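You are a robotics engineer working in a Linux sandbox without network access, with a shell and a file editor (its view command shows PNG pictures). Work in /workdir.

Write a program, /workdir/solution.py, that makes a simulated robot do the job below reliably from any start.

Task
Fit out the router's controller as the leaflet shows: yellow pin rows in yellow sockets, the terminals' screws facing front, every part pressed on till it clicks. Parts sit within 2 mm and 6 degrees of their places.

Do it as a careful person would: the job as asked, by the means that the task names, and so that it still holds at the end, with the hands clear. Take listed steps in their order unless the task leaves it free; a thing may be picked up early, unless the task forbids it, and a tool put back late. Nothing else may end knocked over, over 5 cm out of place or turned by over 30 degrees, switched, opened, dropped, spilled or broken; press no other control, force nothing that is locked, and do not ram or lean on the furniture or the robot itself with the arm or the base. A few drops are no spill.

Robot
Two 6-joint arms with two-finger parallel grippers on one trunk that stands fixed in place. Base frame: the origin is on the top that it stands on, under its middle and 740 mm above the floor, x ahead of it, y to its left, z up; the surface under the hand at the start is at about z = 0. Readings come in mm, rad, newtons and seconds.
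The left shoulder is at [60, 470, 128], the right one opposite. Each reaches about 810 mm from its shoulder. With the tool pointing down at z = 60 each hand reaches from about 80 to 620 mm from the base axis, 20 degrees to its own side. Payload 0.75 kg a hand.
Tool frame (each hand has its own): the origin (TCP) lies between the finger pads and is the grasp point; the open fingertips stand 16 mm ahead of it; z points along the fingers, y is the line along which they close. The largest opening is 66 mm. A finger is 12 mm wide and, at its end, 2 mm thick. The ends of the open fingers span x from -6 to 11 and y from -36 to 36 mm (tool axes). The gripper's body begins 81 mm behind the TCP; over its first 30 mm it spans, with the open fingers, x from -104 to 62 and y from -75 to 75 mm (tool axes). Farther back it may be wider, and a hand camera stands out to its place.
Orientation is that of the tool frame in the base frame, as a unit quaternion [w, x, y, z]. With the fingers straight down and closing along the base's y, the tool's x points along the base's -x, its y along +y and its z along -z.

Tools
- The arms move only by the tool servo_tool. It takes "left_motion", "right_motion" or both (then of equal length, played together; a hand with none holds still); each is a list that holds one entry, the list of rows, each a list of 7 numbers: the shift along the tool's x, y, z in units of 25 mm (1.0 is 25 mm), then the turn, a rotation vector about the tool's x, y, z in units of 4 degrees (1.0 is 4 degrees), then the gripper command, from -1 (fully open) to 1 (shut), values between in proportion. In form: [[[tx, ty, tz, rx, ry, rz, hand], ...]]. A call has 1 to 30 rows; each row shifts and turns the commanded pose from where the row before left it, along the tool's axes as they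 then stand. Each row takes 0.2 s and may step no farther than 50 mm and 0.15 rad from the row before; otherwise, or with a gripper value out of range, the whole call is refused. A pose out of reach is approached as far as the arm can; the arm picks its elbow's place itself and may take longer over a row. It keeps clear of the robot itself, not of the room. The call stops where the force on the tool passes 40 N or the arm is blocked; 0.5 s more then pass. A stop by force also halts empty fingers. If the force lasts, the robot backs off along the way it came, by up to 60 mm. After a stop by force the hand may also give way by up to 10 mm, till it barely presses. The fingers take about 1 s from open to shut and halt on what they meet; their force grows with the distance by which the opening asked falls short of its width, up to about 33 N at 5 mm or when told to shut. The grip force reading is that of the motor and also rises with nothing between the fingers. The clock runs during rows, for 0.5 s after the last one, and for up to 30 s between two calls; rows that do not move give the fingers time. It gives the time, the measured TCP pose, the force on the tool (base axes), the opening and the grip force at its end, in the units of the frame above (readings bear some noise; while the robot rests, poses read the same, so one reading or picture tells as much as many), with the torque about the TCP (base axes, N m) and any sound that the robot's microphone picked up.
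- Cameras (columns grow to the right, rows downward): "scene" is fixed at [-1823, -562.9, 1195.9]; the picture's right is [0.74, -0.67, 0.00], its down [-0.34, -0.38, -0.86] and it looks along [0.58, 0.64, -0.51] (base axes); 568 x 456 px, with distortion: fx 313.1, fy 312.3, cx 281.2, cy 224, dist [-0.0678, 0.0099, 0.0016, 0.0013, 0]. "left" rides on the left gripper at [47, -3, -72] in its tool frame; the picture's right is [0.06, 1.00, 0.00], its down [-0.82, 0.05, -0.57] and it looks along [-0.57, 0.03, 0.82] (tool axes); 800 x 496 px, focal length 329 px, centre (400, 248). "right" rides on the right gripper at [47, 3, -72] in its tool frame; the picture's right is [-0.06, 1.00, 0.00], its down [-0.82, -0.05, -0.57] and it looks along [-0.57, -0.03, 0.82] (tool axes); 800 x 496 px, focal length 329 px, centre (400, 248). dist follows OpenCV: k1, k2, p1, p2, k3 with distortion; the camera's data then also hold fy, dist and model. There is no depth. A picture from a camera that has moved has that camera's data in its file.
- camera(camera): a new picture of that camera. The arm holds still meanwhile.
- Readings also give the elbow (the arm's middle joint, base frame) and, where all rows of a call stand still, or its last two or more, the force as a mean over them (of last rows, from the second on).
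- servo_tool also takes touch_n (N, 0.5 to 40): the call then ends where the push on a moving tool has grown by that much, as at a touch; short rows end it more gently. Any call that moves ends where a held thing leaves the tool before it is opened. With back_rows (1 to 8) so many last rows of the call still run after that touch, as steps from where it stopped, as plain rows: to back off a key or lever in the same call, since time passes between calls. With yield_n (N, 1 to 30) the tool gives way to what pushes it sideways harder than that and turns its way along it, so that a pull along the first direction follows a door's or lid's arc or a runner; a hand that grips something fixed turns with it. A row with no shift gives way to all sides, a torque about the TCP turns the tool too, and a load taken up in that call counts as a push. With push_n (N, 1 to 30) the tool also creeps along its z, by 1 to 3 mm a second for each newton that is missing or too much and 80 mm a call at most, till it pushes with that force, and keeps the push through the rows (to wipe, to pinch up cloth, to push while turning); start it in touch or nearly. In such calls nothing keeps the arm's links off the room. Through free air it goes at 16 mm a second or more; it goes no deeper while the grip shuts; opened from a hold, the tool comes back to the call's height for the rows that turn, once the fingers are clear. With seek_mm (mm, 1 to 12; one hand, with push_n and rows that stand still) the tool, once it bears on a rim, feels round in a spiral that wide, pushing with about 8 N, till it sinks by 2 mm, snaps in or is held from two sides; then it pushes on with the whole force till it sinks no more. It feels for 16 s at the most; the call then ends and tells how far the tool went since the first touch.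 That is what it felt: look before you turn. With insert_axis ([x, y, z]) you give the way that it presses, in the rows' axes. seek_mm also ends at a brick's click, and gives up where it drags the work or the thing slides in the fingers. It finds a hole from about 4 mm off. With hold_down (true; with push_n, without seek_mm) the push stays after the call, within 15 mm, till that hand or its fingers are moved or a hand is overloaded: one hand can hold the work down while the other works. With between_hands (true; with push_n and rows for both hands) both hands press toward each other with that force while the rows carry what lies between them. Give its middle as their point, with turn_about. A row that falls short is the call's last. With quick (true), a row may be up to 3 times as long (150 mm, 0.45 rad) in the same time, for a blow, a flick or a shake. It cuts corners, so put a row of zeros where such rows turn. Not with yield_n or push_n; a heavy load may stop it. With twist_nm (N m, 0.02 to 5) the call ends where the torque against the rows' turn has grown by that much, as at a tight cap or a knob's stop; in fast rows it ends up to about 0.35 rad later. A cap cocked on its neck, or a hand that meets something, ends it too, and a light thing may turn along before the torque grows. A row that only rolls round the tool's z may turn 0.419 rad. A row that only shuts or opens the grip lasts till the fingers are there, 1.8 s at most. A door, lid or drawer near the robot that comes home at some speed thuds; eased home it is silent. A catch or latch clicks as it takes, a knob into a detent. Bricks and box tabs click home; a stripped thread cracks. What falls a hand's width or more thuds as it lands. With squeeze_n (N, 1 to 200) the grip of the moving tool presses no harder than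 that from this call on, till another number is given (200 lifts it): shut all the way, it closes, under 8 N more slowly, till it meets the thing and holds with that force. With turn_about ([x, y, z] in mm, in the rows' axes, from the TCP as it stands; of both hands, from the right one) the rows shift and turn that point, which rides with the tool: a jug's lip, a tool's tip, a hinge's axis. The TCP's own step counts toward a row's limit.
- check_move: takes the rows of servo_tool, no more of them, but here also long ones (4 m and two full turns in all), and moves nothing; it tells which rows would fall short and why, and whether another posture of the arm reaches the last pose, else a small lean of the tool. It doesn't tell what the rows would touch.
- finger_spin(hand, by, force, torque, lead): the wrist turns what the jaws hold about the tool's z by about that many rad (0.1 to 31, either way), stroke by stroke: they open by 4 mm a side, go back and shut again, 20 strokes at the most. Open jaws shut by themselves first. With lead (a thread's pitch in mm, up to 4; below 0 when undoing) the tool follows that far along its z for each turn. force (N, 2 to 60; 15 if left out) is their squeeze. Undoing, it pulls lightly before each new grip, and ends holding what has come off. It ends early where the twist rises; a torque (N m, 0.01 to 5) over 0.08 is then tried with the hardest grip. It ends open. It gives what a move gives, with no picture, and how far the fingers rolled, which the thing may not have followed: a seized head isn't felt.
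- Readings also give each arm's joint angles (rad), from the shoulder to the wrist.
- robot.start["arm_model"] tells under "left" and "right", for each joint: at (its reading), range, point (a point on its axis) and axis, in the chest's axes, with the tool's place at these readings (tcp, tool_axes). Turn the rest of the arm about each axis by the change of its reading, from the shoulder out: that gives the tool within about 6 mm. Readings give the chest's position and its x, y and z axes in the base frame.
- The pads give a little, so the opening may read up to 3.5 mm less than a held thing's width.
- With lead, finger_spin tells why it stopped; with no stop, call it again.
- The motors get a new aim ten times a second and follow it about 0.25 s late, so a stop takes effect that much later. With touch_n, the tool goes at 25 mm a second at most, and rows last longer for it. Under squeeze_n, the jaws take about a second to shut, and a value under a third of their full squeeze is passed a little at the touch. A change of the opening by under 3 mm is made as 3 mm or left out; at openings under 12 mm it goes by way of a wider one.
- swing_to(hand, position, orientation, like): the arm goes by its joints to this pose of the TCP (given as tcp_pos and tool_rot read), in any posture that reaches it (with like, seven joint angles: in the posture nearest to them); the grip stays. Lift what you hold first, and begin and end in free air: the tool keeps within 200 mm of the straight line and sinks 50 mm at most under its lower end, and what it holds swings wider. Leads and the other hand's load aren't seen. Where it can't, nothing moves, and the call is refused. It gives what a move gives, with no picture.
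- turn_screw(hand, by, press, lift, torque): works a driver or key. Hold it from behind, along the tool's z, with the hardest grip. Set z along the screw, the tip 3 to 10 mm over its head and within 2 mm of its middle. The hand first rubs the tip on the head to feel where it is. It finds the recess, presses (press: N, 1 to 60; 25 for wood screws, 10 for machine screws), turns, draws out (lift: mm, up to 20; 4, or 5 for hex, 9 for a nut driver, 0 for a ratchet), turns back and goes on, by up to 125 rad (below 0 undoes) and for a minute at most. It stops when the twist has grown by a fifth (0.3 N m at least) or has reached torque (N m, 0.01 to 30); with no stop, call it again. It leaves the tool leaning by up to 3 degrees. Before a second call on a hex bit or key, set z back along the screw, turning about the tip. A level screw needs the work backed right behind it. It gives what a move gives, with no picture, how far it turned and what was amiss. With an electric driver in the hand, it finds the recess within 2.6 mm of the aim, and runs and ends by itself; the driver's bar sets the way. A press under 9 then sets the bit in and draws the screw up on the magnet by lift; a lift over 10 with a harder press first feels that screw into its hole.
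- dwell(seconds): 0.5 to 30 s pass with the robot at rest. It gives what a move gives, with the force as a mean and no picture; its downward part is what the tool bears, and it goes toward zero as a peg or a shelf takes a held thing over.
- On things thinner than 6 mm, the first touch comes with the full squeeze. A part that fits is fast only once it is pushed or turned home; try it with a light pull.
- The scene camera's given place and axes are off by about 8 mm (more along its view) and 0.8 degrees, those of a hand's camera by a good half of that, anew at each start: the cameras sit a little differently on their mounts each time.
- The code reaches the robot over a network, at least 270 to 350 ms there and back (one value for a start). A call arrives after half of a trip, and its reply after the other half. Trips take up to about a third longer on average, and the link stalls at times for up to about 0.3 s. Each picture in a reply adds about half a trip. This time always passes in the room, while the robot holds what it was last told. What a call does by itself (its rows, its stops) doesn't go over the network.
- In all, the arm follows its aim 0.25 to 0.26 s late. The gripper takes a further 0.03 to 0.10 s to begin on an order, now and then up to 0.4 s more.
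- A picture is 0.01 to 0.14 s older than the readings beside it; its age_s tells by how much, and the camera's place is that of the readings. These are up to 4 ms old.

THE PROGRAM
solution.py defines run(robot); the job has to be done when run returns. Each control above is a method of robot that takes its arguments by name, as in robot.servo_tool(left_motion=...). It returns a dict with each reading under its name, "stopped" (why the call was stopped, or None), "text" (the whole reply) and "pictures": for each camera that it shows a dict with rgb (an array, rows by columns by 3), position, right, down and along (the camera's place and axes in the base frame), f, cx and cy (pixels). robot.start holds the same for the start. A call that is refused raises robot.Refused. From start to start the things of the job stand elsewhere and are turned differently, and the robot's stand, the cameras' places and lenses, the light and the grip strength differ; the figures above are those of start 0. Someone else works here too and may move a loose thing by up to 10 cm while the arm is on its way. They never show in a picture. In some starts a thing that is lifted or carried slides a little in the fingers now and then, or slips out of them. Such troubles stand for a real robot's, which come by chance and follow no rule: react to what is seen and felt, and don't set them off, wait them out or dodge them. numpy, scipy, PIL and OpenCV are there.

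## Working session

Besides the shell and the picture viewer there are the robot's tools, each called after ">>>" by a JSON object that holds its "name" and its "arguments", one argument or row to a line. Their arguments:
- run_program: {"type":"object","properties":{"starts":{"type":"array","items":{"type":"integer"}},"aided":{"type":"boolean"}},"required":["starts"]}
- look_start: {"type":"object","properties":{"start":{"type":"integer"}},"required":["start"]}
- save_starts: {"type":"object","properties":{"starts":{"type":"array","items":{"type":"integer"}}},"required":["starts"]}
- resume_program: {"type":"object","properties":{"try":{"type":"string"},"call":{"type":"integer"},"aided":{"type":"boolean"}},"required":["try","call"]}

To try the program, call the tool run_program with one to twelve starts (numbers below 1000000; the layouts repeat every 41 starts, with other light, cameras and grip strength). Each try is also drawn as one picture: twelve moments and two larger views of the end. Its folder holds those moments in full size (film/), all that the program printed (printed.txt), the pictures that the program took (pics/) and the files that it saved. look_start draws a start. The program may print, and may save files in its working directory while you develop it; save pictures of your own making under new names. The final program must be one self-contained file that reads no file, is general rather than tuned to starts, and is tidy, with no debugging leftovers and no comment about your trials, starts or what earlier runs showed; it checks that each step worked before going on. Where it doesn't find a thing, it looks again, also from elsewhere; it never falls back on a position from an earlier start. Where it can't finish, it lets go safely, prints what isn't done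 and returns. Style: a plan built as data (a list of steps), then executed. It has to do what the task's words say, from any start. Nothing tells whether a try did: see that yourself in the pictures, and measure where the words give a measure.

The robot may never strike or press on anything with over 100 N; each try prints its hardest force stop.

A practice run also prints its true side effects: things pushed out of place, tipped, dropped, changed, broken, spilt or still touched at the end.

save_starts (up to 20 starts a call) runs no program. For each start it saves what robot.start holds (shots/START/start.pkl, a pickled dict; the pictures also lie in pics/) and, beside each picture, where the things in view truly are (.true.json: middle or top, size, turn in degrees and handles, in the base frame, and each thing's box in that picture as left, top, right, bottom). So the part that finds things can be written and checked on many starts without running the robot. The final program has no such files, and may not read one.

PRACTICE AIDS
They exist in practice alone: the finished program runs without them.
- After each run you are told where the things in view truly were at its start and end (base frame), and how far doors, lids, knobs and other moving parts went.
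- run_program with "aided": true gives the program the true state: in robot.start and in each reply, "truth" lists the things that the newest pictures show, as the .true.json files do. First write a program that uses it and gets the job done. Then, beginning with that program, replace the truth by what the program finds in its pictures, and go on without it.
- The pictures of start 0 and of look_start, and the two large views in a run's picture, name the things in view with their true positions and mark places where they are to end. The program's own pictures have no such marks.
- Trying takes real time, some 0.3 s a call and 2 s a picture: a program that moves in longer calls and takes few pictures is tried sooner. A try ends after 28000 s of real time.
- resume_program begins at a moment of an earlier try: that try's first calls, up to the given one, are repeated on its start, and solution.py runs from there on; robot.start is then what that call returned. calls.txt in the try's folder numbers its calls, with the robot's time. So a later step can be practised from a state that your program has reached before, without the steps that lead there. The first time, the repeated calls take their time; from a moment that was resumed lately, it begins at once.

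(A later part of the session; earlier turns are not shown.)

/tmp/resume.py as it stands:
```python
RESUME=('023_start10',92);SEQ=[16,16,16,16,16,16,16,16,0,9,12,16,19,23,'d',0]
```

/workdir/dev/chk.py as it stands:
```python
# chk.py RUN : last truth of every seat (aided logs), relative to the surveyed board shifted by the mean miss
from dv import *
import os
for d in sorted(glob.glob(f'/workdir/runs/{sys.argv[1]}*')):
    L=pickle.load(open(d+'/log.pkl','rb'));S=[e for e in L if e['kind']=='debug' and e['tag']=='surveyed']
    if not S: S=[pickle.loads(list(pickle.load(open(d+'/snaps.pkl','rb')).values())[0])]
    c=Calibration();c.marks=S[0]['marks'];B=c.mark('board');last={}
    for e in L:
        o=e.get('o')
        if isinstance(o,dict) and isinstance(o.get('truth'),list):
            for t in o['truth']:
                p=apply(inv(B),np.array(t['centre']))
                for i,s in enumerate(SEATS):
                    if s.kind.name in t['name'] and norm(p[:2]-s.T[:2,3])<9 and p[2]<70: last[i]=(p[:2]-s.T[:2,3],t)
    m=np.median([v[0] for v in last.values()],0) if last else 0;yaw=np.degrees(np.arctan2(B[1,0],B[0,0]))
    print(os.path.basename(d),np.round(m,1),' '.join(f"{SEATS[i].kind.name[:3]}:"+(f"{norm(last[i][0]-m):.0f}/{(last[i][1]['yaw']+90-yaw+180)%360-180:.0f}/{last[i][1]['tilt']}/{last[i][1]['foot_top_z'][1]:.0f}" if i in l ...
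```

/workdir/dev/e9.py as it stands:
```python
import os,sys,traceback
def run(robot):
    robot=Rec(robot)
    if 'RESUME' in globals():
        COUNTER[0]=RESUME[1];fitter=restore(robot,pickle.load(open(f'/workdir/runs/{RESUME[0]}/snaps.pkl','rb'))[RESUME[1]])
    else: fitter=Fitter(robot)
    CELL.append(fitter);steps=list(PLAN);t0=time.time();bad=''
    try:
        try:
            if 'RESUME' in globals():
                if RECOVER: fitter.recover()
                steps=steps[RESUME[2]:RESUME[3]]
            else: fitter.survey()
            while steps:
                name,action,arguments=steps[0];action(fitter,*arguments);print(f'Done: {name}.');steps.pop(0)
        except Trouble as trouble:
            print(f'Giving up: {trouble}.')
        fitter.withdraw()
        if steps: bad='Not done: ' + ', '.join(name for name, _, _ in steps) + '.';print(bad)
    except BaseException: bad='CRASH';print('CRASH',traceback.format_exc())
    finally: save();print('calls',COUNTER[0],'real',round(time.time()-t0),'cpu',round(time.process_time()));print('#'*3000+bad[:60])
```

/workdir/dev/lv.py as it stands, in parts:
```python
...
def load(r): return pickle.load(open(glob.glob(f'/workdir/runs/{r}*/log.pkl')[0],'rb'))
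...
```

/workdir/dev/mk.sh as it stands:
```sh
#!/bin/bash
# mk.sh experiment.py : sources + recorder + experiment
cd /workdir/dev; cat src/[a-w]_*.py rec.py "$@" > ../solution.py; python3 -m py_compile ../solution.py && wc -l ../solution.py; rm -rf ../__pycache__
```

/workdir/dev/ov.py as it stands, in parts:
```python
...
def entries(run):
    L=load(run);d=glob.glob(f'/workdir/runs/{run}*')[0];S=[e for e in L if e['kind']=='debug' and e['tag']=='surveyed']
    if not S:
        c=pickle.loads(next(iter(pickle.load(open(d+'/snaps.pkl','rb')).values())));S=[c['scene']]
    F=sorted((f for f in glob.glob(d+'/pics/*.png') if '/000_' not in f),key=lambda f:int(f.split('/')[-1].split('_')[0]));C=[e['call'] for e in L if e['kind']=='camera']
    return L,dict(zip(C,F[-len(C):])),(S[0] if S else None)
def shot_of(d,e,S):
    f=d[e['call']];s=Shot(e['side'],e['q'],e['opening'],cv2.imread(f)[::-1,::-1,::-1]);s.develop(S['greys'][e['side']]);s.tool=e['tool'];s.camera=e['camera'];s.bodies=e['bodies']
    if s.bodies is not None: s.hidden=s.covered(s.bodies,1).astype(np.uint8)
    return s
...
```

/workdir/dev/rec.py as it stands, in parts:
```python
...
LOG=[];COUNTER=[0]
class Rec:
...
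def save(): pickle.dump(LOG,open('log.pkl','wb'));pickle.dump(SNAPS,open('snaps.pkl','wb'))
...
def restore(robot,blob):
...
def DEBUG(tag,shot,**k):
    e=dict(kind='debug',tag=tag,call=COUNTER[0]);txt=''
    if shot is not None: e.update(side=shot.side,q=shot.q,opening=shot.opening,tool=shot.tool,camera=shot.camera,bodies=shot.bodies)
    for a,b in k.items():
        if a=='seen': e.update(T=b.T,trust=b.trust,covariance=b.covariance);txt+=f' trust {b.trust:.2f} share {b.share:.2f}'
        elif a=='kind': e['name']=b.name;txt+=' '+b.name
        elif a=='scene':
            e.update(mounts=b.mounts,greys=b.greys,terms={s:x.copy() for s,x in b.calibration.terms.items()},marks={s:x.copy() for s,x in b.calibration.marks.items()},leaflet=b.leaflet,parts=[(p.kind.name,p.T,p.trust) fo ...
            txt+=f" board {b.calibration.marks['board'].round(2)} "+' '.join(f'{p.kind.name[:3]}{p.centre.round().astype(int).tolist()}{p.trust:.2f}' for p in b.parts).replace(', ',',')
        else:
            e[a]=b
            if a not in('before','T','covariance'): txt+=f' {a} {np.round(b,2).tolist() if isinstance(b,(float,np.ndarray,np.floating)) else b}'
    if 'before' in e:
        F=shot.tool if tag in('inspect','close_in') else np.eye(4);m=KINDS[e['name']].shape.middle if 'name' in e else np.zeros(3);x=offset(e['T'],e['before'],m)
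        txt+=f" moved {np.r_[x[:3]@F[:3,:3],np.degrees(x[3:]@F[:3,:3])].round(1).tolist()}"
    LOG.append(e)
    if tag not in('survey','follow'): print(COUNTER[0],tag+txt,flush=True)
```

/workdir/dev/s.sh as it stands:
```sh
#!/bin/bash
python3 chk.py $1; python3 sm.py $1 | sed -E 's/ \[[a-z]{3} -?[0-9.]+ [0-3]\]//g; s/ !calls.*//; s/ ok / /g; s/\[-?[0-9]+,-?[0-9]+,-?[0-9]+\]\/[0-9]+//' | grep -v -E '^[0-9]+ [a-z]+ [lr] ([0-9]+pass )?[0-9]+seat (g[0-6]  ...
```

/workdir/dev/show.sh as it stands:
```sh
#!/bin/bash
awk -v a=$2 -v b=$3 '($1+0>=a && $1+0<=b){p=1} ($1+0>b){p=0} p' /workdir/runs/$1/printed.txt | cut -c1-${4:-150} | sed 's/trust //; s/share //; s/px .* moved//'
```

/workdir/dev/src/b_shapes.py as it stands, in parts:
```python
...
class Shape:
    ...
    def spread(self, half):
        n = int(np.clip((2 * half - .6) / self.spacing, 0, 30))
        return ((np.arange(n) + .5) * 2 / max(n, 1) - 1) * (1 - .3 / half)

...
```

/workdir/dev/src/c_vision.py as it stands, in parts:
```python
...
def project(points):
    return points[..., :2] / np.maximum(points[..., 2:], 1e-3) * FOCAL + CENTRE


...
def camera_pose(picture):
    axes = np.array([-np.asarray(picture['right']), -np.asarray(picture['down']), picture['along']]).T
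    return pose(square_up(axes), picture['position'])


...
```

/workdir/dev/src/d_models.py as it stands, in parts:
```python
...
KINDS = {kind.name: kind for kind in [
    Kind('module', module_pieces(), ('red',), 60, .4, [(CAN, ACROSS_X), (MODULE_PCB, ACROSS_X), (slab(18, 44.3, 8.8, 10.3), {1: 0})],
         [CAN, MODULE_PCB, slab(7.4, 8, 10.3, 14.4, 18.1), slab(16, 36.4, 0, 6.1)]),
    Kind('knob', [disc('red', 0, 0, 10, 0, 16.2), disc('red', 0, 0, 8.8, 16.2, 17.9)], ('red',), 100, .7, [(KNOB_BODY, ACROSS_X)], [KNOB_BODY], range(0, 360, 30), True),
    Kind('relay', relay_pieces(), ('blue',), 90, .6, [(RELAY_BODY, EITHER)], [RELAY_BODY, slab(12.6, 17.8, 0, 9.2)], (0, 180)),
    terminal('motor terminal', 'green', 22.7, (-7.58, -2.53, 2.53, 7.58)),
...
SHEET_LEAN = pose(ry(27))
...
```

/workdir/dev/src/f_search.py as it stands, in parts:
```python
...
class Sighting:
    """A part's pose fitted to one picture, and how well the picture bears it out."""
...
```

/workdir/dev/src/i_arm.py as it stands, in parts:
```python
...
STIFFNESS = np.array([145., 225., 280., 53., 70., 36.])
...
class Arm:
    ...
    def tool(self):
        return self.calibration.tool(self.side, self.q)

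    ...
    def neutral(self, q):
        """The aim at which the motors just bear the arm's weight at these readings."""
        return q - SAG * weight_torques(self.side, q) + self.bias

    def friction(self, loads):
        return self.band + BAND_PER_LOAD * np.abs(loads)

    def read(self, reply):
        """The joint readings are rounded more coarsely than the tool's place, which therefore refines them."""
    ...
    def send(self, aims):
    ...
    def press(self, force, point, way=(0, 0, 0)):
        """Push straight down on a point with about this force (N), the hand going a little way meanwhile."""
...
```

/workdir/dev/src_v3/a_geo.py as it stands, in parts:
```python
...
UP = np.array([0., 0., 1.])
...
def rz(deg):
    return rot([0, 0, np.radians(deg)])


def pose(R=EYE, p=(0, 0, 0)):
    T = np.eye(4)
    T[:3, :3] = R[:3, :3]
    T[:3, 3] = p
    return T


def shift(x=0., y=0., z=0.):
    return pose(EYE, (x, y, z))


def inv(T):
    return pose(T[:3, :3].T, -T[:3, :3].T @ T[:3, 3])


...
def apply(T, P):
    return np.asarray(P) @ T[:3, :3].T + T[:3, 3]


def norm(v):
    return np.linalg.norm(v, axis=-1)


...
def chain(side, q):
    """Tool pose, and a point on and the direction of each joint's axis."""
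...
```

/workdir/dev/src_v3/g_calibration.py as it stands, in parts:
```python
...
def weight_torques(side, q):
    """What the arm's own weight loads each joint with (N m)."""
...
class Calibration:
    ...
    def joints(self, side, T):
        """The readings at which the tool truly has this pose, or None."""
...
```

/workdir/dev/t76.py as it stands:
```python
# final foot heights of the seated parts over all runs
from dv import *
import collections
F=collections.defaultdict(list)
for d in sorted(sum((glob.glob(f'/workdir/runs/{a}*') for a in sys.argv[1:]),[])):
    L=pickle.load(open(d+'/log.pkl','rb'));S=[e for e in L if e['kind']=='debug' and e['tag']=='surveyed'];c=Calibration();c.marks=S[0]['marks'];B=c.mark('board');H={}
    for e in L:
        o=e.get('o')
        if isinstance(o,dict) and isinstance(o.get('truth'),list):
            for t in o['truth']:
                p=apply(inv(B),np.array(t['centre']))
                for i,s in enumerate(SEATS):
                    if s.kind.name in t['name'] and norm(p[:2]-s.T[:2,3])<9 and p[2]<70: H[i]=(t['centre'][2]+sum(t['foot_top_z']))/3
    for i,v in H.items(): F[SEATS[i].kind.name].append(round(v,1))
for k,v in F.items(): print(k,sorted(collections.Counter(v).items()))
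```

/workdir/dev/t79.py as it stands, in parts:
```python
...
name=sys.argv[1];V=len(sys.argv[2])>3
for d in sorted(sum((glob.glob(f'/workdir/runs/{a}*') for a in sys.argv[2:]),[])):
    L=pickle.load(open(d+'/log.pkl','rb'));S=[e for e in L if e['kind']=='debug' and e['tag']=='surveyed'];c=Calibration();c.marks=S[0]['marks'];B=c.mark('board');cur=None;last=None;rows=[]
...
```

```bash
cd /workdir/dev; export OMP_NUM_THREADS=1 OPENBLAS_NUM_THREADS=1; cat > t80.py <<'E'
# flip margins
from ov import *
name=sys.argv[1];k=KINDS[name]
for dd in sorted(sum((glob.glob(f'/workdir/runs/{a}*') for a in sys.argv[2:]),[])):
    run=dd.split('/')[-1];L,d,S=entries(run);out=run[4:].replace('start','');n=0
    for e in L:
        if e['kind']!='debug': continue
        if e['tag'] in('SEAT','TAMP'): n=1
        if e['tag']=='examine': n=0
        if e['tag'] in('examine','close_in','inspect') and e['name']==name and not n and e['trust']>.3:
            s=shot_of(d,e,S);a=Sighting(k,s,e['T'],spread(1,2));b=Sighting(k,s,e['T']@pose(rz(180)),spread(1,2))
            out+=(' | ' if e['tag']=='examine' else ' ')+e['tag'][0]+f'{100*(1-b.score/a.score):.0f}'
    print(out,flush=True)
E
timeout 560 python3 t80.py driver 026 023
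```

```text
10 | e39 c28 c34 i41 | e35 c41 c37 i37 i42 c26 c29 c24 i10 | e23 c28 c37 i41 i30 c25 c19 c17 i8 | e27 c31 c38 i61 i47 c19 c18 c17 i7
11 | e41 c28 c38 i33 i23 c17 c18 c17 i7 | e24 c17 c38 i44 i46 c16 c16 c18 i7 | e25 c35 c35 i36 i25 i30 i37 c25 c24 c21 i10
12 | e27 c41 c35 i49 i50 c21 c14 c14 i10 | e41 c36 c46 i48 i32 c59 c45 c32 i1 | e26 c34 c33 i41 i40 c23 c23 c22 i9
13 | e36 c23 c30 i22 i37 c12 c11 c11 i14 | e41 c27 c35 i38 i49 c24 c24 c27 i11 | e30 c15 c29 i32 i47 c32 c26 c21 i11
14 | e28 c23 c38 i45 i36 c25 c27 c25 i12 | e26 c36 c36 i52 i81 c23 c21 c16 i11 | e29 c23 c21 i36 c35 c31 c30 i12
9 | e23 c26 c25 i16 i14 c18 c15 c18 i28 | e21 c41 c33 i46 i33 c17 c19 c16 i8 | e27 c23 c23 i30 i38 c17 c19 c17 i9
14 | e26 c27 c34 i44 i42 c29 c31 c26 i11 | e26 c39 c43 i36 i49 c22 c20 c18 i10 | e34 c7 c29 i28 c17 c26 c29 i8
15 | e32 c34 c36 i44 i37 c26 c25 c22 i12 | e18 | e33 c53 c47 i35 i18 c23 c27 c21 i11 | e28 c32 c33 i51 i55 c34 c40 c35 i14
16 | e25 c37 c39 i51 i38 c31 c28 c28 i11 | e25 c33 c36 i38 i36 c47 c47 c49 i13 | e24 | e29 | e46 c63 c32 i45 i40 c27 c24 c25 i10
17 | e32 c13 c24 i26 i24 c21 c22 c17 i11 | e33 c52 c36 i53 i-0 c20 c21 c18 i13 | e31 c35 c39 i43 i36 c29 c28 c26 i12
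18 | e23 c33 c32 i40 i56 c19 c17 c16 i8 | e40 c46 c45 i50 i38 c25 c20 c16 i8 | e33 c33 c33 i24 i26 c28 c27 c26 i13
19 | e30 c30 c31 i36 i33 c22 c26 c21 i12 | e27 c28 c34 i23 i31 c25 c23 c21 i13 | e47 c37 c43 i55 i41 c19 c20 c15 i12
```

```bash
cd /workdir/dev; ls /tmp/v | head -50; ls ../runs | head -30; ls ../runs/026_start19; ls ../runs/026_start19/pics | head -14
```

```text
a.png
b.png
c.png
cover.png
d.png
driver.png
f1.png
f2.png
f3.png
f4.png
fan.png
g.png
g0.png
g1.png
knob.png
mats.png
module.png
motor.png
o.png
o1.png
o2.png
p_a.png
p_b.png
p_cover.png
p_driver.png
p_fan.png
p_fuse.png
p_knob.png
p_module.png
p_relay.png
p_terminal.png
power.png
relay.png
002_start1
003_start1
004_start1
005_start1
006_start1
007_start0
007_start2
007_start3
007_start4
007_start5
007_start6
008_start1
009_start1
010_start1
010_start2
010_start3
010_start4
011_start1
011_start2
011_start3
012_start0
012_start3
013_start0
013_start2
013_start3
013_start4
013_start5
013_start6
014_start1
014_start3
calls.txt
film
film.png
log.pkl
pics
printed.txt
snaps.pkl
solution.py
000_left.json
000_left.png
000_right.json
000_right.png
000_scene.json
000_scene.png
008_left.json
008_left.png
010_left.json
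010_left.png
013_left.json
013_left.png
016_left.json
016_left.png
```

```bash
cd /workdir/dev; python3 - <<'E'
import glob,json,numpy as np,cv2
from dv import *
best=[]
for run in ('026_start19','026_start18','026_start17','023_start10'):
    L=load(run);S=[e for e in L if e['kind']=='debug' and e['tag']=='surveyed'][0];T=S['leaflet']@SHEET_LEAN
    P=apply(T,np.array([[0,210,297],[0,-210,297],[0,-210,0],[0,210,0.]]))
    for f in glob.glob(f'/workdir/runs/{run}/pics/*_[lr]*.json'):
        j=json.load(open(f));
        if 'position' not in j: continue
        C=camera_pose(j);Q=apply(inv(C),P)
        if (Q[:,2]>20).all():
            uv=project(Q);poly=uv.astype(np.float32);a,_=cv2.intersectConvexConvex(cv2.convexHull(poly),np.float32([[0,150],[800,150],[800,496],[0,496]]))
            best.append((a*(a/abs(cv2.contourArea(poly)))**2,f,uv))
best.sort(key=lambda x:-x[0]);ims=[]
for a,f,uv in best[:1]:
    im=cv2.imread(f[:-5]+'.png')[::-1,::-1];H=cv2.getPerspectiveTransform(uv.astype(np.float32),np.float32([[0,0],[1260,0],[1260,891],[0,891]]));ims.append(cv2.warpPerspective(im,H,(1260,891),flags=cv2.INTER_CUBIC));print(a,f)
cv2.imwrite('/tmp/v/leaf.png',ims[0])
E
```

```text
72978.2127268684 /workdir/runs/026_start19/pics/050_left.json
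```

View /tmp/v/leaf.png

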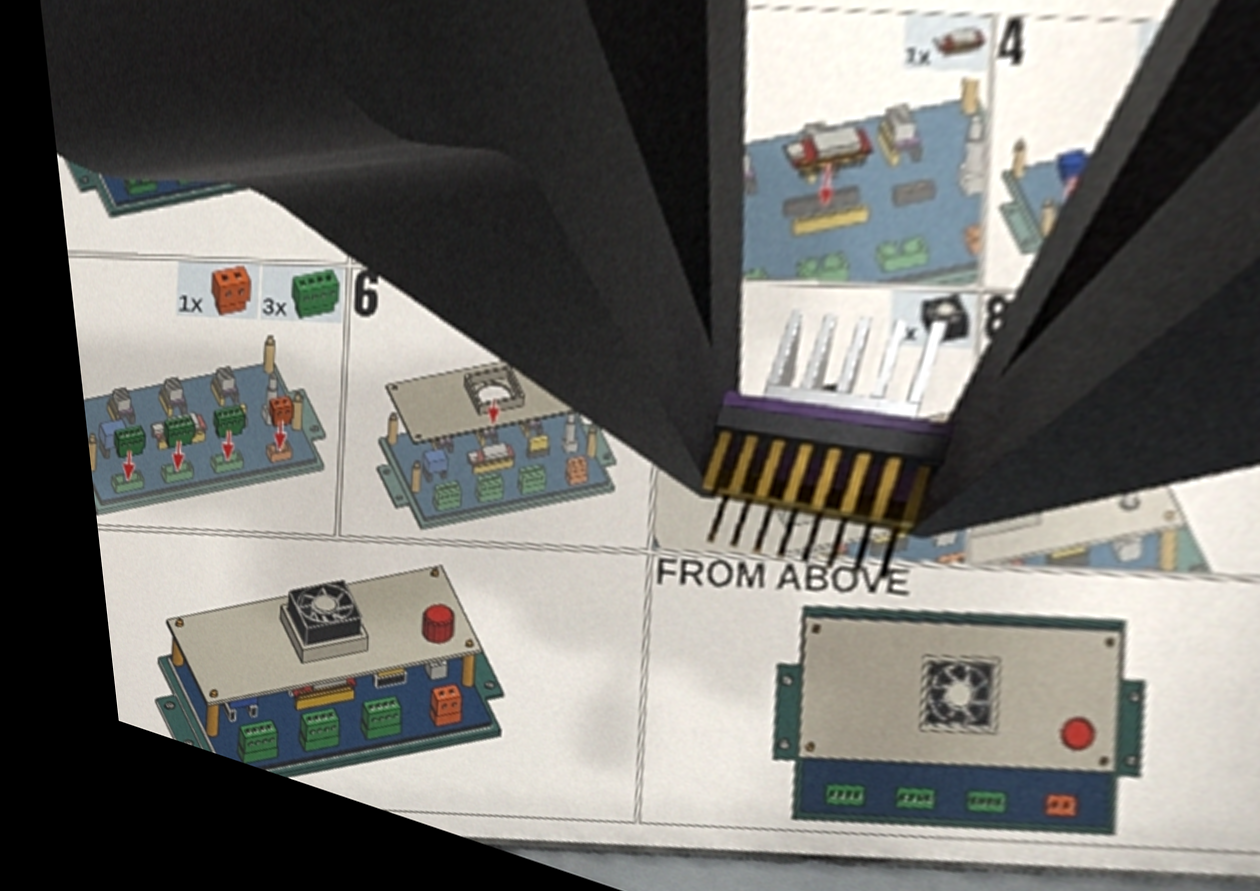

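```bash
cd /workdir/dev; sed -i "s/print('#'\*3000+bad\[:60\])/print(' '*3000+'.'+bad[:60])/" e9.py; ./mk.sh e9.py
```

```text
2264 ../solution.py
```

>>> {"name": "run_program", "arguments": {
  "starts": [41,44,46,50,51,54],
  "aided": true
}}

```text
start 41: the program ran to its end; ended at 1471 s after 628 calls; force stops 0; side effects: none; picture: runs/027_start41/film.png
truly, at the start (base frame, mm): stepper driver middle [301.0, 189.0, 17.0], turned 155.0 degrees; stepper driver middle [348.0, 289.0, 11.0], turned 14.0 degrees; motor terminal middle [275.0, 127.0, 21.0], turned -53.0 degrees; cover middle [237.0, -287.0, 8.0], turned 105.0 degrees; fan middle [80.0, -313.0, 14.0], turned 92.0 degrees; controller leaflet middle [488.0, -112.0, 133.0], turned -101.0 degrees
truly, at the end (base frame, mm): stepper driver middle [251.0, -4.0, 23.0], turned -89.0 degrees; stepper driver middle [251.0, -96.0, 23.0], turned -90.0 degrees; stepper driver middle [251.0, -50.0, 23.0], turned -89.0 degrees; motor terminal middle [167.0, -26.0, 22.0], turned -90.0 degrees; cover middle [233.0, -50.0, 50.0], turned -90.0 degrees; fan middle [233.0, -50.0, 60.0], turned 91.0 degrees; speed knob middle [212.0, -124.0, 55.0], turned 19.0 degrees; stop pin middle [230.0, -608.0, 26.0], turned -90.0 degrees; heel post middle [285.0, -630.0, 31.0], turned -90.0 degrees; stop pin middle [230.0, -660.0, 26.0], turned -90.0 degrees; heel post middle [285.0, -690.0, 31.0], turned -90.0 degrees; controller leaflet middle [488.0, -112.0, 133.0], turned -101.0 degrees; stop pin middle [230.0, -712.0, 26.0], turned -90.0 degrees
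                                                                                                                                                                                                                                                                                                                                                                                                                                                                                                                                                                                                                                                                                                                                                                                                                                                                                                                                                                                                                                                                                                                                                                                                                                                                                                                                                                                                                                                                                                                                                                                                                                                                                                                                                                                                                                                                                                                                                                                                                                                                                                                                                                                                                                                                                                                                                                                                                                                                                                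                                                                                                  .

start 44: the program ran to its end; ended at 1283 s after 575 calls; force stops 0; side effects: none; picture: runs/027_start44/film.png
truly, at the start (base frame, mm): stepper driver middle [435.0, 281.0, 11.0], turned 24.0 degrees; processor module middle [345.0, 264.0, 18.0], turned 5.0 degrees; relay middle [417.0, 310.0, 8.0], turned -107.0 degrees; fuse middle [318.0, 354.0, 2.0], turned 91.0 degrees; motor terminal middle [254.0, 245.0, 21.0], turned -123.0 degrees; motor terminal middle [310.0, 208.0, 21.0], turned -85.0 degrees; motor terminal middle [268.0, 198.0, 21.0], turned -89.0 degrees; cover middle [184.0, -283.0, 8.0], turned -137.0 degrees; fan middle [364.0, -118.0, 14.0], turned 148.0 degrees; speed knob middle [319.0, -379.0, 9.0], turned -51.0 degrees; controller leaflet middle [528.0, 5.0, 133.0], turned -89.0 degrees
truly, at the end (base frame, mm): processor module middle [262.0, 9.0, 20.0], turned -89.0 degrees; relay middle [262.0, 66.0, 24.0], turned 91.0 degrees; fuse middle [262.0, -41.0, 21.0], turned -90.0 degrees; motor terminal middle [217.0, -20.0, 22.0], turned -90.0 degrees; motor terminal middle [217.0, 68.0, 22.0], turned -90.0 degrees; motor terminal middle [217.0, 24.0, 22.0], turned -89.0 degrees; power terminal middle [217.0, -66.0, 22.0], turned -90.0 degrees; cover middle [283.0, 0.0, 50.0], turned -90.0 degrees; fan middle [283.0, 0.0, 60.0], turned 90.0 degrees; stop pin middle [280.0, -558.0, 26.0], turned -90.0 degrees; rest button middle [225.0, -558.0, 21.0], turned -90.0 degrees; heel post middle [335.0, -580.0, 31.0], turned -90.0 degrees; stop pin middle [280.0, -610.0, 26.0], turned -90.0 degrees; rest button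 middle [225.0, -610.0, 21.0], turned -90.0 degrees; heel post middle [335.0, -640.0, 31.0], turned -90.0 degrees; stop pin middle [280.0, -662.0, 26.0], turned -90.0 degrees
                                                                                                                                                                                                                                                                                                                                                                                                                                                                                                                                                                                                                                                                                                                                                                                                                                                                                                                                                                                                                                                                                                                                                                                                                                                                                                                                                                                                                                                                                                                                                                                                                                                                                                                                                                                                                                                                                                                                                                                                                                                                                                                                                                                                                                                                                                                 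                                                                                                                                                                                                                                                                                 .

start 46: the program ran to its end; ended at 1429 s after 622 calls; force stops 0; side effects: none; picture: runs/027_start46/film.png
truly, at the start (base frame, mm): stepper driver middle [364.0, 150.0, 17.0], turned 163.0 degrees; stepper driver middle [225.0, -174.0, 11.0], turned -38.0 degrees; processor module middle [430.0, -107.0, 8.0], turned -72.0 degrees; motor terminal middle [301.0, 92.0, 21.0], turned -106.0 degrees; motor terminal middle [277.0, 159.0, 21.0], turned -110.0 degrees; cover middle [276.0, -411.0, 8.0], turned -132.0 degrees; fan middle [402.0, -247.0, 14.0], turned 14.0 degrees; speed knob middle [460.0, -396.0, 9.0], turned -51.0 degrees; controller leaflet middle [600.0, -98.0, 133.0], turned -92.0 degrees; stop pin middle [330.0, -658.0, 26.0], turned -90.0 degrees; heel post middle [385.0, -680.0, 31.0], turned -90.0 degrees; rest button middle [275.0, -658.0, 21.0], turned -90.0 degrees
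truly, at the end (base frame, mm): stepper driver middle [351.0, -100.0, 23.0], turned -90.0 degrees; processor module middle [312.0, -92.0, 20.0], turned -90.0 degrees; relay middle [312.0, -34.0, 24.0], turned -90.0 degrees; motor terminal middle [267.0, -32.0, 22.0], turned -90.0 degrees; motor terminal middle [267.0, -120.0, 22.0], turned -90.0 degrees; motor terminal middle [267.0, -76.0, 22.0], turned -90.0 degrees; power terminal middle [267.0, -166.0, 22.0], turned -90.0 degrees; cover middle [333.0, -100.0, 50.0], turned -90.0 degrees; fan middle [333.0, -100.0, 59.0], turned 1.0 degrees; speed knob middle [312.0, -174.0, 55.0], turned -51.0 degrees; rest button middle [275.0, -658.0, 21.0], turned -90.0 degrees; stop pin middle [330.0, -658.0, 26.0], turned -90.0 degrees; heel post middle [385.0, -680.0, 31.0], turned -90.0 degrees; rest button middle [275.0, -710.0, 21.0], turned -90.0 degrees; stop pin middle [330.0, -710.0, 26.0], turned -90.0 degrees; heel post middle [385.0, -740.0, 31.0], turned -90.0 degrees
                                                                                                                                                                                                                                                                                                                                                                                                                                                                                                                                                                                                                                                                                                                                                                                                                                                                                                                                                                                                                                                                                                                                                                                                                                                                                                                                                                                                              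                                                                                                                                                                                                                                                                                                                                                                                                                                                                                                                                                                                                                                                                                                                                                                                                                                                                                                                                                                                                                                                                                                                                                                                    .

start 50: the program ran to its end; ended at 1388 s after 602 calls; force stops 0; side effects: none; picture: runs/027_start50/film.png
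truly, at the start (base frame, mm): stepper driver middle [369.0, 224.0, 11.0], turned 82.0 degrees; processor module middle [275.0, 110.0, 18.0], turned -140.0 degrees; fuse middle [243.0, 253.0, 2.0], turned -2.0 degrees; motor terminal middle [243.0, 187.0, 21.0], turned -102.0 degrees; cover middle [190.0, -290.0, 8.0], turned -177.0 degrees; fan middle [332.0, -106.0, 14.0], turned 137.0 degrees; speed knob middle [339.0, -200.0, 9.0], turned 65.0 degrees; controller leaflet middle [493.0, -6.0, 133.0], turned -91.0 degrees
truly, at the end (base frame, mm): stepper driver middle [251.0, -100.0, 23.0], turned -89.0 degrees; stepper driver middle [251.0, -146.0, 23.0], turned -89.0 degrees; stepper driver middle [251.0, -54.0, 21.0], turned -90.0 degrees; cover middle [233.0, -100.0, 50.0], turned -90.0 degrees; fan middle [233.0, -100.0, 59.0], turned 91.0 degrees; speed knob middle [212.0, -174.0, 55.0], turned 6.0 degrees; stop pin middle [230.0, -658.0, 26.0], turned -90.0 degrees; heel post middle [285.0, -680.0, 31.0], turned -90.0 degrees; stop pin middle [230.0, -710.0, 26.0], turned -90.0 degrees; heel post middle [285.0, -740.0, 31.0], turned -90.0 degrees
                                                                                                                                                                                                                                                                                                                                                                                                                                                                                                                                                                                                                                                                                                                                                                                                                                                                                                                                                                                                                                                                                                                                                                                                                                                        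                                                                                                                                                                                                                                                                                                                                                                                                                                                                                                                                                                                                                                                                                                                                                                                                                                                                                                                                                                                                                                                                                                                                                                                                                                                                                                                                          .

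start 51: the program ran to its end; ended at 1461 s after 621 calls; force stops 0; side effects: none; picture: runs/027_start51/film.png
truly, at the start (base frame, mm): stepper driver middle [260.0, 328.0, 11.0], turned 131.0 degrees; stepper driver middle [301.0, -27.0, 17.0], turned -179.0 degrees; processor module middle [402.0, -29.0, 8.0], turned 74.0 degrees; fuse middle [304.0, -205.0, 2.0], turned 69.0 degrees; motor terminal middle [301.0, 240.0, 16.0], turned 47.0 degrees; motor terminal middle [263.0, 126.0, 21.0], turned -114.0 degrees; cover middle [160.0, -260.0, 8.0], turned 153.0 degrees; fan middle [124.0, -28.0, 14.0], turned -85.0 degrees; speed knob middle [296.0, -323.0, 9.0], turned -66.0 degrees; controller leaflet middle [569.0, -65.0, 133.0], turned -93.0 degrees
truly, at the end (base frame, mm): stepper driver middle [301.0, -50.0, 23.0], turned -90.0 degrees; stepper driver middle [301.0, -4.0, 23.0], turned -90.0 degrees; stepper driver middle [301.0, -96.0, 23.0], turned -90.0 degrees; motor terminal middle [217.0, 18.0, 22.0], turned -90.0 degrees; cover middle [283.0, -50.0, 50.0], turned -90.0 degrees; fan middle [283.0, -50.0, 59.0], turned -90.0 degrees; speed knob middle [262.0, -124.0, 55.0], turned -86.0 degrees; stop pin middle [280.0, -608.0, 26.0], turned -90.0 degrees; rest button middle [225.0, -608.0, 21.0], turned -90.0 degrees; heel post middle [335.0, -630.0, 31.0], turned -90.0 degrees; stop pin middle [280.0, -660.0, 26.0], turned -90.0 degrees; rest button middle [225.0, -660.0, 21.0], turned -90.0 degrees; heel post middle [335.0, -690.0, 31.0], turned -90.0 degrees; stop pin middle [280.0, -712.0, 26.0], turned -90.0 degrees
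                                                                                                                                                                                                                                                                                                                                                                                                                                                                                                                                                                                                                                                                                                                                                                                                                                                                                                                                                                                                                                                                                                                                                                                                                                                                                                                                                                                                                                                                                                                                                                                                                                                                                                                                                                                                                                                                                                                                                                                                                                                                                                                                                                                                                                                                                                                                                                                                                                                                                                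                                                                                                  .

start 54: the program ran to its end; ended at 1557 s after 683 calls; force stops 0; side effects: none; picture: runs/027_start54/film.png
truly, at the start (base frame, mm): stepper driver middle [293.0, -225.0, 11.0], turned -167.0 degrees; processor module middle [310.0, 164.0, 18.0], turned -12.0 degrees; fuse middle [402.0, -41.0, 2.0], turned 52.0 degrees; motor terminal middle [252.0, 179.0, 21.0], turned -77.0 degrees; motor terminal middle [218.0, 183.0, 21.0], turned -85.0 degrees; motor terminal middle [271.0, 104.0, 16.0], turned -13.0 degrees; power terminal middle [236.0, 62.0, 16.0], turned 39.0 degrees; cover middle [374.0, -438.0, 8.0], turned -114.0 degrees; speed knob middle [403.0, -123.0, 9.0], turned 161.0 degrees; controller leaflet middle [564.0, -17.0, 133.0], turned -90.0 degrees
truly, at the end (base frame, mm): stepper driver middle [301.0, -146.0, 23.0], turned -90.0 degrees; processor module middle [262.0, -91.0, 21.0], turned -90.0 degrees; relay middle [262.0, -34.0, 23.0], turned 90.0 degrees; motor terminal middle [217.0, -32.0, 22.0], turned -89.0 degrees; motor terminal middle [217.0, -120.0, 22.0], turned -89.0 degrees; motor terminal middle [217.0, -76.0, 22.0], turned -89.0 degrees; power terminal middle [217.0, -166.0, 22.0], turned -90.0 degrees; cover middle [283.0, -100.0, 50.0], turned -90.0 degrees; fan middle [283.0, -100.0, 59.0], turned 90.0 degrees; speed knob middle [262.0, -174.0, 55.0], turned 102.0 degrees; stop pin middle [280.0, -658.0, 26.0], turned -90.0 degrees; rest button middle [225.0, -658.0, 21.0], turned -90.0 degrees; heel post middle [335.0, -680.0, 31.0], turned -90.0 degrees; stop pin middle [280.0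, -710.0, 26.0], turned -90.0 degrees; rest button middle [225.0, -710.0, 21.0], turned -90.0 degrees; heel post middle [335.0, -740.0, 31.0], turned -90.0 degrees
                                                                                                                                                                                                                                                                                                                                                                                                                                                                                                                                                                                                                                                                                                                                                                                                                                                                                                                                                                                                                                                                                                                                                                                                                                                                                                                                                                                                                                                                                                                                                                                                                                                                                                                                                                                                                                                                                                                                                                                                                                                                                                                                                                                                                                                                                                                            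                                                                                                                                                                                                                                                                      .
```

```bash
cd /workdir/dev; export OMP_NUM_THREADS=1; ./s.sh 027 | sed -E 's/ (mot|pow|cov|kno):[01]\/-?[0-9]+\/0\/(33|57|64)//g'; python3 t76.py 027;  python3 t77.py driver 027 | sed 's/_*start//' | grep -v "0.0/23$"; python3 t77.py driver 027_start50;  python3 t77.py relay 027_start54; python3 t77.py fan 027_start4
```

```text
027_start41 [-4.5 -0.2] dri:1/-0/0/34 dri:1/-0/0/34 dri:1/-1/0/34 mod:0/-1/1/28 rel:2/180/1/36 fus:1/1/1/31 mot:2/-1/0/33 pow:2/-1/0/33 fan:0/180/1/74 kno:2/108/0/64
027_start44 [-4.2 -2. ] dri:0/1/1/34 dri:0/-0/0/34 dri:0/-0/0/34 mod:1/1/2/29 rel:0/-179/1/36 fus:0/-0/0/31 fan:0/180/0/74
027_start46 [-6.1 -1.9] dri:0/-0/1/34 dri:0/-0/1/34 dri:0/-0/1/34 mod:0/-0/1/28 rel:0/-0/1/36 fus:1/1/1/31 fan:0/91/0/73
027_start50 [-5.2  2.3] dri:0/-0/0/32 dri:0/1/0/34 dri:0/1/0/34 mod:1/-0/3/30 rel:0/-0/2/36 fus:0/1/0/31 fan:0/-179/1/74
027_start51 [-1.9  3.6] dri:0/0/0/34 dri:0/0/0/34 dri:0/0/0/34 mod:0/1/1/28 rel:0/2/1/36 fus:1/-179/1/31 fan:0/0/0/73
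027_start54 [-5.5  3.5] dri:1/1/0/34 dri:0/2/1/34 dri:1/1/0/34 mod:1/1/2/29 rel:1/-179/4/36 fus:1/-178/0/31 fan:0/-179/1/74
== 027_start41;73 driver l 81pass !driver is not as expected. 89pass 107seat g3 F16 
== 027_start44;181 module l 189seat g8 F13 
== 027_start46;28 driver l 36pass !grip on driver is not right. 54pass 81seat g5 F16 ;153 driver l !driver is not as expected.;502 cover r 510seat !right arm was held up. !The cover has slipped out of fingers.;518 cover r !cover is not as expected. !cover is not where it was.
== 027_start50;78 driver l 89pass !driver is not as expected. 96pass 113seat g3 F13 ;443 power r 454seat g3 F16  [dri 0.4 4];499 cover r 507seat g3 F19  !fan is not where it was.
== 027_start51;166 module r !grip on module is not right.;179 module r !grip on module is not right.
== 027_start54;198 relay r 207pass 221seat !relay has slid in fingers. 254seat g4 F23  [rel 1.7 12] 279tamp [rel 1.2 8] [rel -0.0 11] 296tamp [rel -0.9 5];403 motor l 411pass 425seat g14 F16 ;522 power l 530pass 548seat g3 F13  [rel -0.8 5];
driver [(21.0, 1), (23.0, 17)]
module [(20.0, 3), (20.3, 1), (21.0, 2)]
relay [(23.3, 1), (24.0, 5)]
fuse [(21.3, 5), (21.7, 1)]
motor terminal [(22.0, 18)]
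power terminal [(22.0, 6)]
cover [(49.7, 6)]
fan [(59.0, 2), (59.3, 2), (59.7, 1), (60.0, 1)]
knob [(55.0, 6)]
50 S 70 9N:7.2/28 13N:6.1/27 15N:5.4/27 16N:5.0/26 19N:1.2/22 14N:0.0/21
start50 S 70 9N:7.2/28 13N:6.1/27 15N:5.4/27 16N:5.0/26 19N:1.2/22 14N:0.0/21
start50 S 125 9N:4.3/27 8N:4.3/27 15N:3.1/26 12N:1.1/24 11N:0.0/23
start50 S 169 8N:5.1/28 12N:5.0/28 14N:3.8/27 14N:3.5/27 12N:0.2/23 17N:0.0/23
start54 S 271 23N:0.9/24 17N:0.0/24
start41 S 593 9N:10.4/70 6N:7.3/67 12N:5.0/64 14N:4.1/64 17N:3.4/63 16N:0.1/60 18N:0.0/60
start44 S 542 5N:5.3/64 14N:4.5/64 16N:0.0/59 18N:0.0/59
start46 S 587 8N:8.0/67 7N:5.6/65 8N:5.2/64 13N:4.5/64 17N:3.8/63 20N:0.0/59 13N:0.0/59
```

```bash
cd /workdir/dev; ./show.sh 027_start50 64 76 | grep -v board; cat > e10.py <<'E'
def pulse(self,force,point,way,hold):
    _, points, axes = chain(self.side, self.q)
    torques = np.cross(axes, point - points) @ -UP / 1000
    q = self.calibration.joints(self.side, shift(*way) @ self.tool)
    def aim(force):
        goal = self.neutral(q) + torques * force / STIFFNESS
        goal[1] += np.sign(force) * self.friction(weight_torques(self.side, q) - force * torques)[1];return goal
    goal=aim(force);self.send([self.aim + t * (goal - self.aim) for t in (.5,.85)+(1,)*hold]+[aim(2)]*2)
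def run(robot):
    robot=Rec(robot);COUNTER[0]=RESUME[1];f=restore(robot,pickle.load(open(f'/workdir/runs/{RESUME[0]}/snaps.pkl','rb'))[RESUME[1]])
    arm=[a for a in f.arms.values() if a.part][0];part=arm.part;start=arm.tool[:3,3];point=part.centre;print(' '*1500)
    def show(tag):
        o=LOG[-1]['o'] if 'o' in LOG[-1] else LOG[-2]['o'];p=np.array(o[arm.side+'_tcp_pos']);t=[t['foot_top_z'] for t in o.get('truth',[]) if part.kind.name in t['name'] and norm(t['centre']-p)<30]
        print(tag,p[2],o[arm.side+'_force'][2],o.get('heard',''),t[0][0] if t else '',end=' | ')
    for force in SEQ:
        if force=='d': arm.read(robot.dwell(seconds=1));show('dwell');continue
        moved=arm.tool[:3,3]-start
        if force and HOLD: pulse(arm,force,point,(-moved[0],-moved[1],-1),HOLD)
        else: arm.press(force,point,(-moved[0],-moved[1],-1) if force else (0,0,0))
        show(force)
    save();print(' '*300+'.')
E
echo "RESUME=('027_start50',65);HOLD=2;SEQ=[9,9,13,13,13,16,16,16,16,19,19,19,23,23,0]" > /tmp/resume.py; ./mk.sh /tmp/resume.py e10.py
```

```text
65 inspect driver 0.79 0.78  [0.0, -0.0, 0.0, -0.0, -0.0, -0.0]
65 gauge miss [0.4, 0.13, 4.93] worst 0.44 tilt 0.08
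66 pressed force 9 clicks 0 z 44.89
67 pressed force 13 clicks 0 z 43.8
68 pressed force 13 clicks 0 z 43.11
69 pressed force 16 clicks 0 z 42.75
70 pressed force 19 clicks 1 z 38.91
74 SEATED clicked True
75 check driver 0.80 1.00 moved [-0.1, 0.0, -2.1, -0.9, -0.9, -0.3]
75 STANDS driver stands [-2.07, 0.89, -0.86]
2265 ../solution.py
```

>>> {"name": "resume_program", "arguments": {
  "try": "027_start50",
  "call": 65,
  "aided": true
}}

```text
start 50: the program ran to its end; ended at 220 s after 15 calls; force stops 0; side effects: board driver is still touched; picture: runs/028_start50/film.png
truly, at the start (base frame, mm): stepper driver middle [369.0, 224.0, 11.0], turned 82.0 degrees; processor module middle [275.0, 110.0, 18.0], turned -140.0 degrees; fuse middle [243.0, 253.0, 2.0], turned -2.0 degrees; motor terminal middle [243.0, 187.0, 21.0], turned -102.0 degrees; cover middle [190.0, -290.0, 8.0], turned -177.0 degrees; fan middle [332.0, -106.0, 14.0], turned 137.0 degrees; speed knob middle [339.0, -200.0, 9.0], turned 65.0 degrees; controller leaflet middle [493.0, -6.0, 133.0], turned -91.0 degrees
truly, at the end (base frame, mm): stepper driver middle [251.0, -54.0, 21.0], turned -90.0 degrees; processor module middle [275.0, 110.0, 18.0], turned -140.0 degrees; fuse middle [243.0, 253.0, 2.0], turned -2.0 degrees; motor terminal middle [243.0, 187.0, 21.0], turned -102.0 degrees; cover middle [190.0, -290.0, 8.0], turned -177.0 degrees; fan middle [332.0, -106.0, 14.0], turned 137.0 degrees; controller leaflet middle [493.0, -6.0, 133.0], turned -91.0 degrees
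                                                                                                                                                                                                                                                                                                                                                                                                                                                                                                                                                                                                                                                                                                                                                                                                                                                                                                                                                                                                                                                                                                                                                                                                                                                                                                                                                                                                                                                                                                                                                            
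9 50.5 6.8  17.0 | 9 50.0 8.4  17.0 | 13 49.2 1.9  16.0 | 13 49.0 8.5  16.0 | 13 48.5 1.8  15.0 | 16 45.3 2.0 snap 12.0 | 16 44.9 5.6  12.0 | 16 44.9 4.2  12.0 | 16 44.8 14.4  11.0 | 19 44.8 4.5  11.0 | 19 44.7 6.1  11.0 | 19 44.4 8.5  11.0 | 23 43.7 2.8  10.0 | 23 43.4 5.8  10.0 | 0 43.4 -1.0  10.0 |                                                                                                                                                                                                                                                                                                             .
```

```bash
cd /workdir/dev; ls; wc src/*; cat mk.sh res.sh s.sh; cat e10.py; cat e9.py
```

```text
arm0.py
base0.py
bmodel.py
board1.pkl
board2.pkl
cal1.pkl
cal7.pkl
chk.py
dv.py
e1.py
e10.py
e2.py
e3.py
e4.py
e5.py
e6.py
e7.py
e8.py
e9.py
ed_tmp.py
geo.py
kin.py
lv.py
mk.sh
ov.py
pm2.py
pmodel.py
pp.pkl
rec.py
res.sh
s.sh
show.sh
sm.py
src
src_v1
src_v2
src_v3
sub.py
t1.py
t10.py
t11.py
t12.py
t13.py
t14.py
t15.py
t16.py
t17.py
t18.py
t19.py
t2.py
t20.py
t21.py
t22.py
t23.py
t24.py
t25.py
t26.py
t27.py
t28.py
t29.py
t3.py
t30.py
t31.py
t4.py
t40.py
t41.py
t42.py
t43.py
t44.py
t45.py
t46.py
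t47.py
t48.py
t49.py
t5.py
t50.py
t51.py
t6.py
t60.py
t61.py
t62.py
t63.py
t64.py
t65.py
t66.py
t67.py
t68.py
t7.py
t70.py
t71.py
t72.py
t73.py
t74.py
t75.py
t76.py
t77.py
t78.py
t79.py
t8.py
t80.py
t9.py
tr.py
tr2.py
v.py
   131    467   3228 src/a_geo.py
   226   1541  11328 src/b_shapes.py
   163   1166   8448 src/c_vision.py
   138   1097   7663 src/d_models.py
    69    446   3829 src/e_find.py
    93    633   4744 src/f_search.py
    77    475   3733 src/g_calibration.py
   213   1464  11968 src/h_scene.py
   164    940   7931 src/i_arm.py
   366   2579  20776 src/j_planner.py
   241   1476  12700 src/k_cell.py
   297   1480  14672 src/l_job.py
    16     72    643 src/m_plan.py
    16     45    448 src/x_run.py
  2210  13881 112111 total
#!/bin/bash
# mk.sh experiment.py : sources + recorder + experiment
cd /workdir/dev; cat src/[a-w]_*.py rec.py "$@" > ../solution.py; python3 -m py_compile ../solution.py && wc -l ../solution.py; rm -rf ../__pycache__
#!/bin/bash
# res.sh RUN call firststep laststep [recover]
cd /workdir/dev; echo "RESUME=('$1',$2,$3,$4);RECOVER=${5:-0}" > /tmp/resume.py; ./mk.sh /tmp/resume.py e9.py
#!/bin/bash
python3 chk.py $1; python3 sm.py $1 | sed -E 's/ \[[a-z]{3} -?[0-9.]+ [0-3]\]//g; s/ !calls.*//; s/ ok / /g; s/\[-?[0-9]+,-?[0-9]+,-?[0-9]+\]\/[0-9]+//' | grep -v -E '^[0-9]+ [a-z]+ [lr] ([0-9]+pass )?[0-9]+seat (g[0-6] F[0-9]+|[0-9]+tamp g0 F[0-9]+) *$' | tr '\n' ';' | sed 's/;==/\n==/g'; echo
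def pulse(self,force,point,way,hold):
    _, points, axes = chain(self.side, self.q)
    torques = np.cross(axes, point - points) @ -UP / 1000
    q = self.calibration.joints(self.side, shift(*way) @ self.tool)
    def aim(force):
        goal = self.neutral(q) + torques * force / STIFFNESS
        goal[1] += np.sign(force) * self.friction(weight_torques(self.side, q) - force * torques)[1];return goal
    goal=aim(force);self.send([self.aim + t * (goal - self.aim) for t in (.5,.85)+(1,)*hold]+[aim(2)]*2)
def run(robot):
    robot=Rec(robot);COUNTER[0]=RESUME[1];f=restore(robot,pickle.load(open(f'/workdir/runs/{RESUME[0]}/snaps.pkl','rb'))[RESUME[1]])
    arm=[a for a in f.arms.values() if a.part][0];part=arm.part;start=arm.tool[:3,3];point=part.centre;print(' '*1500)
    def show(tag):
        o=LOG[-1]['o'] if 'o' in LOG[-1] else LOG[-2]['o'];p=np.array(o[arm.side+'_tcp_pos']);t=[t['foot_top_z'] for t in o.get('truth',[]) if part.kind.name in t['name'] and norm(t['centre']-p)<30]
        print(tag,p[2],o[arm.side+'_force'][2],o.get('heard',''),t[0][0] if t else '',end=' | ')
    for force in SEQ:
        if force=='d': arm.read(robot.dwell(seconds=1));show('dwell');continue
        moved=arm.tool[:3,3]-start
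        if force and HOLD: pulse(arm,force,point,(-moved[0],-moved[1],-1),HOLD)
        else: arm.press(force,point,(-moved[0],-moved[1],-1) if force else (0,0,0))
        show(force)
    save();print(' '*300+'.')
import os,sys,traceback
def run(robot):
    robot=Rec(robot)
    if 'RESUME' in globals():
        COUNTER[0]=RESUME[1];fitter=restore(robot,pickle.load(open(f'/workdir/runs/{RESUME[0]}/snaps.pkl','rb'))[RESUME[1]])
    else: fitter=Fitter(robot)
    CELL.append(fitter);steps=list(PLAN);t0=time.time();bad=''
    try:
        try:
            if 'RESUME' in globals():
                if RECOVER: fitter.recover()
                steps=steps[RESUME[2]:RESUME[3]]
            else: fitter.survey()
            while steps:
                name,action,arguments=steps[0];action(fitter,*arguments);print(f'Done: {name}.');steps.pop(0)
        except Trouble as trouble:
            print(f'Giving up: {trouble}.')
        fitter.withdraw()
        if steps: bad='Not done: ' + ', '.join(name for name, _, _ in steps) + '.';print(bad)
    except BaseException: bad='CRASH';print('CRASH',traceback.format_exc())
    finally: save();print('calls',COUNTER[0],'real',round(time.time()-t0),'cpu',round(time.process_time()));print(' '*3000+'.'+bad[:60])
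```

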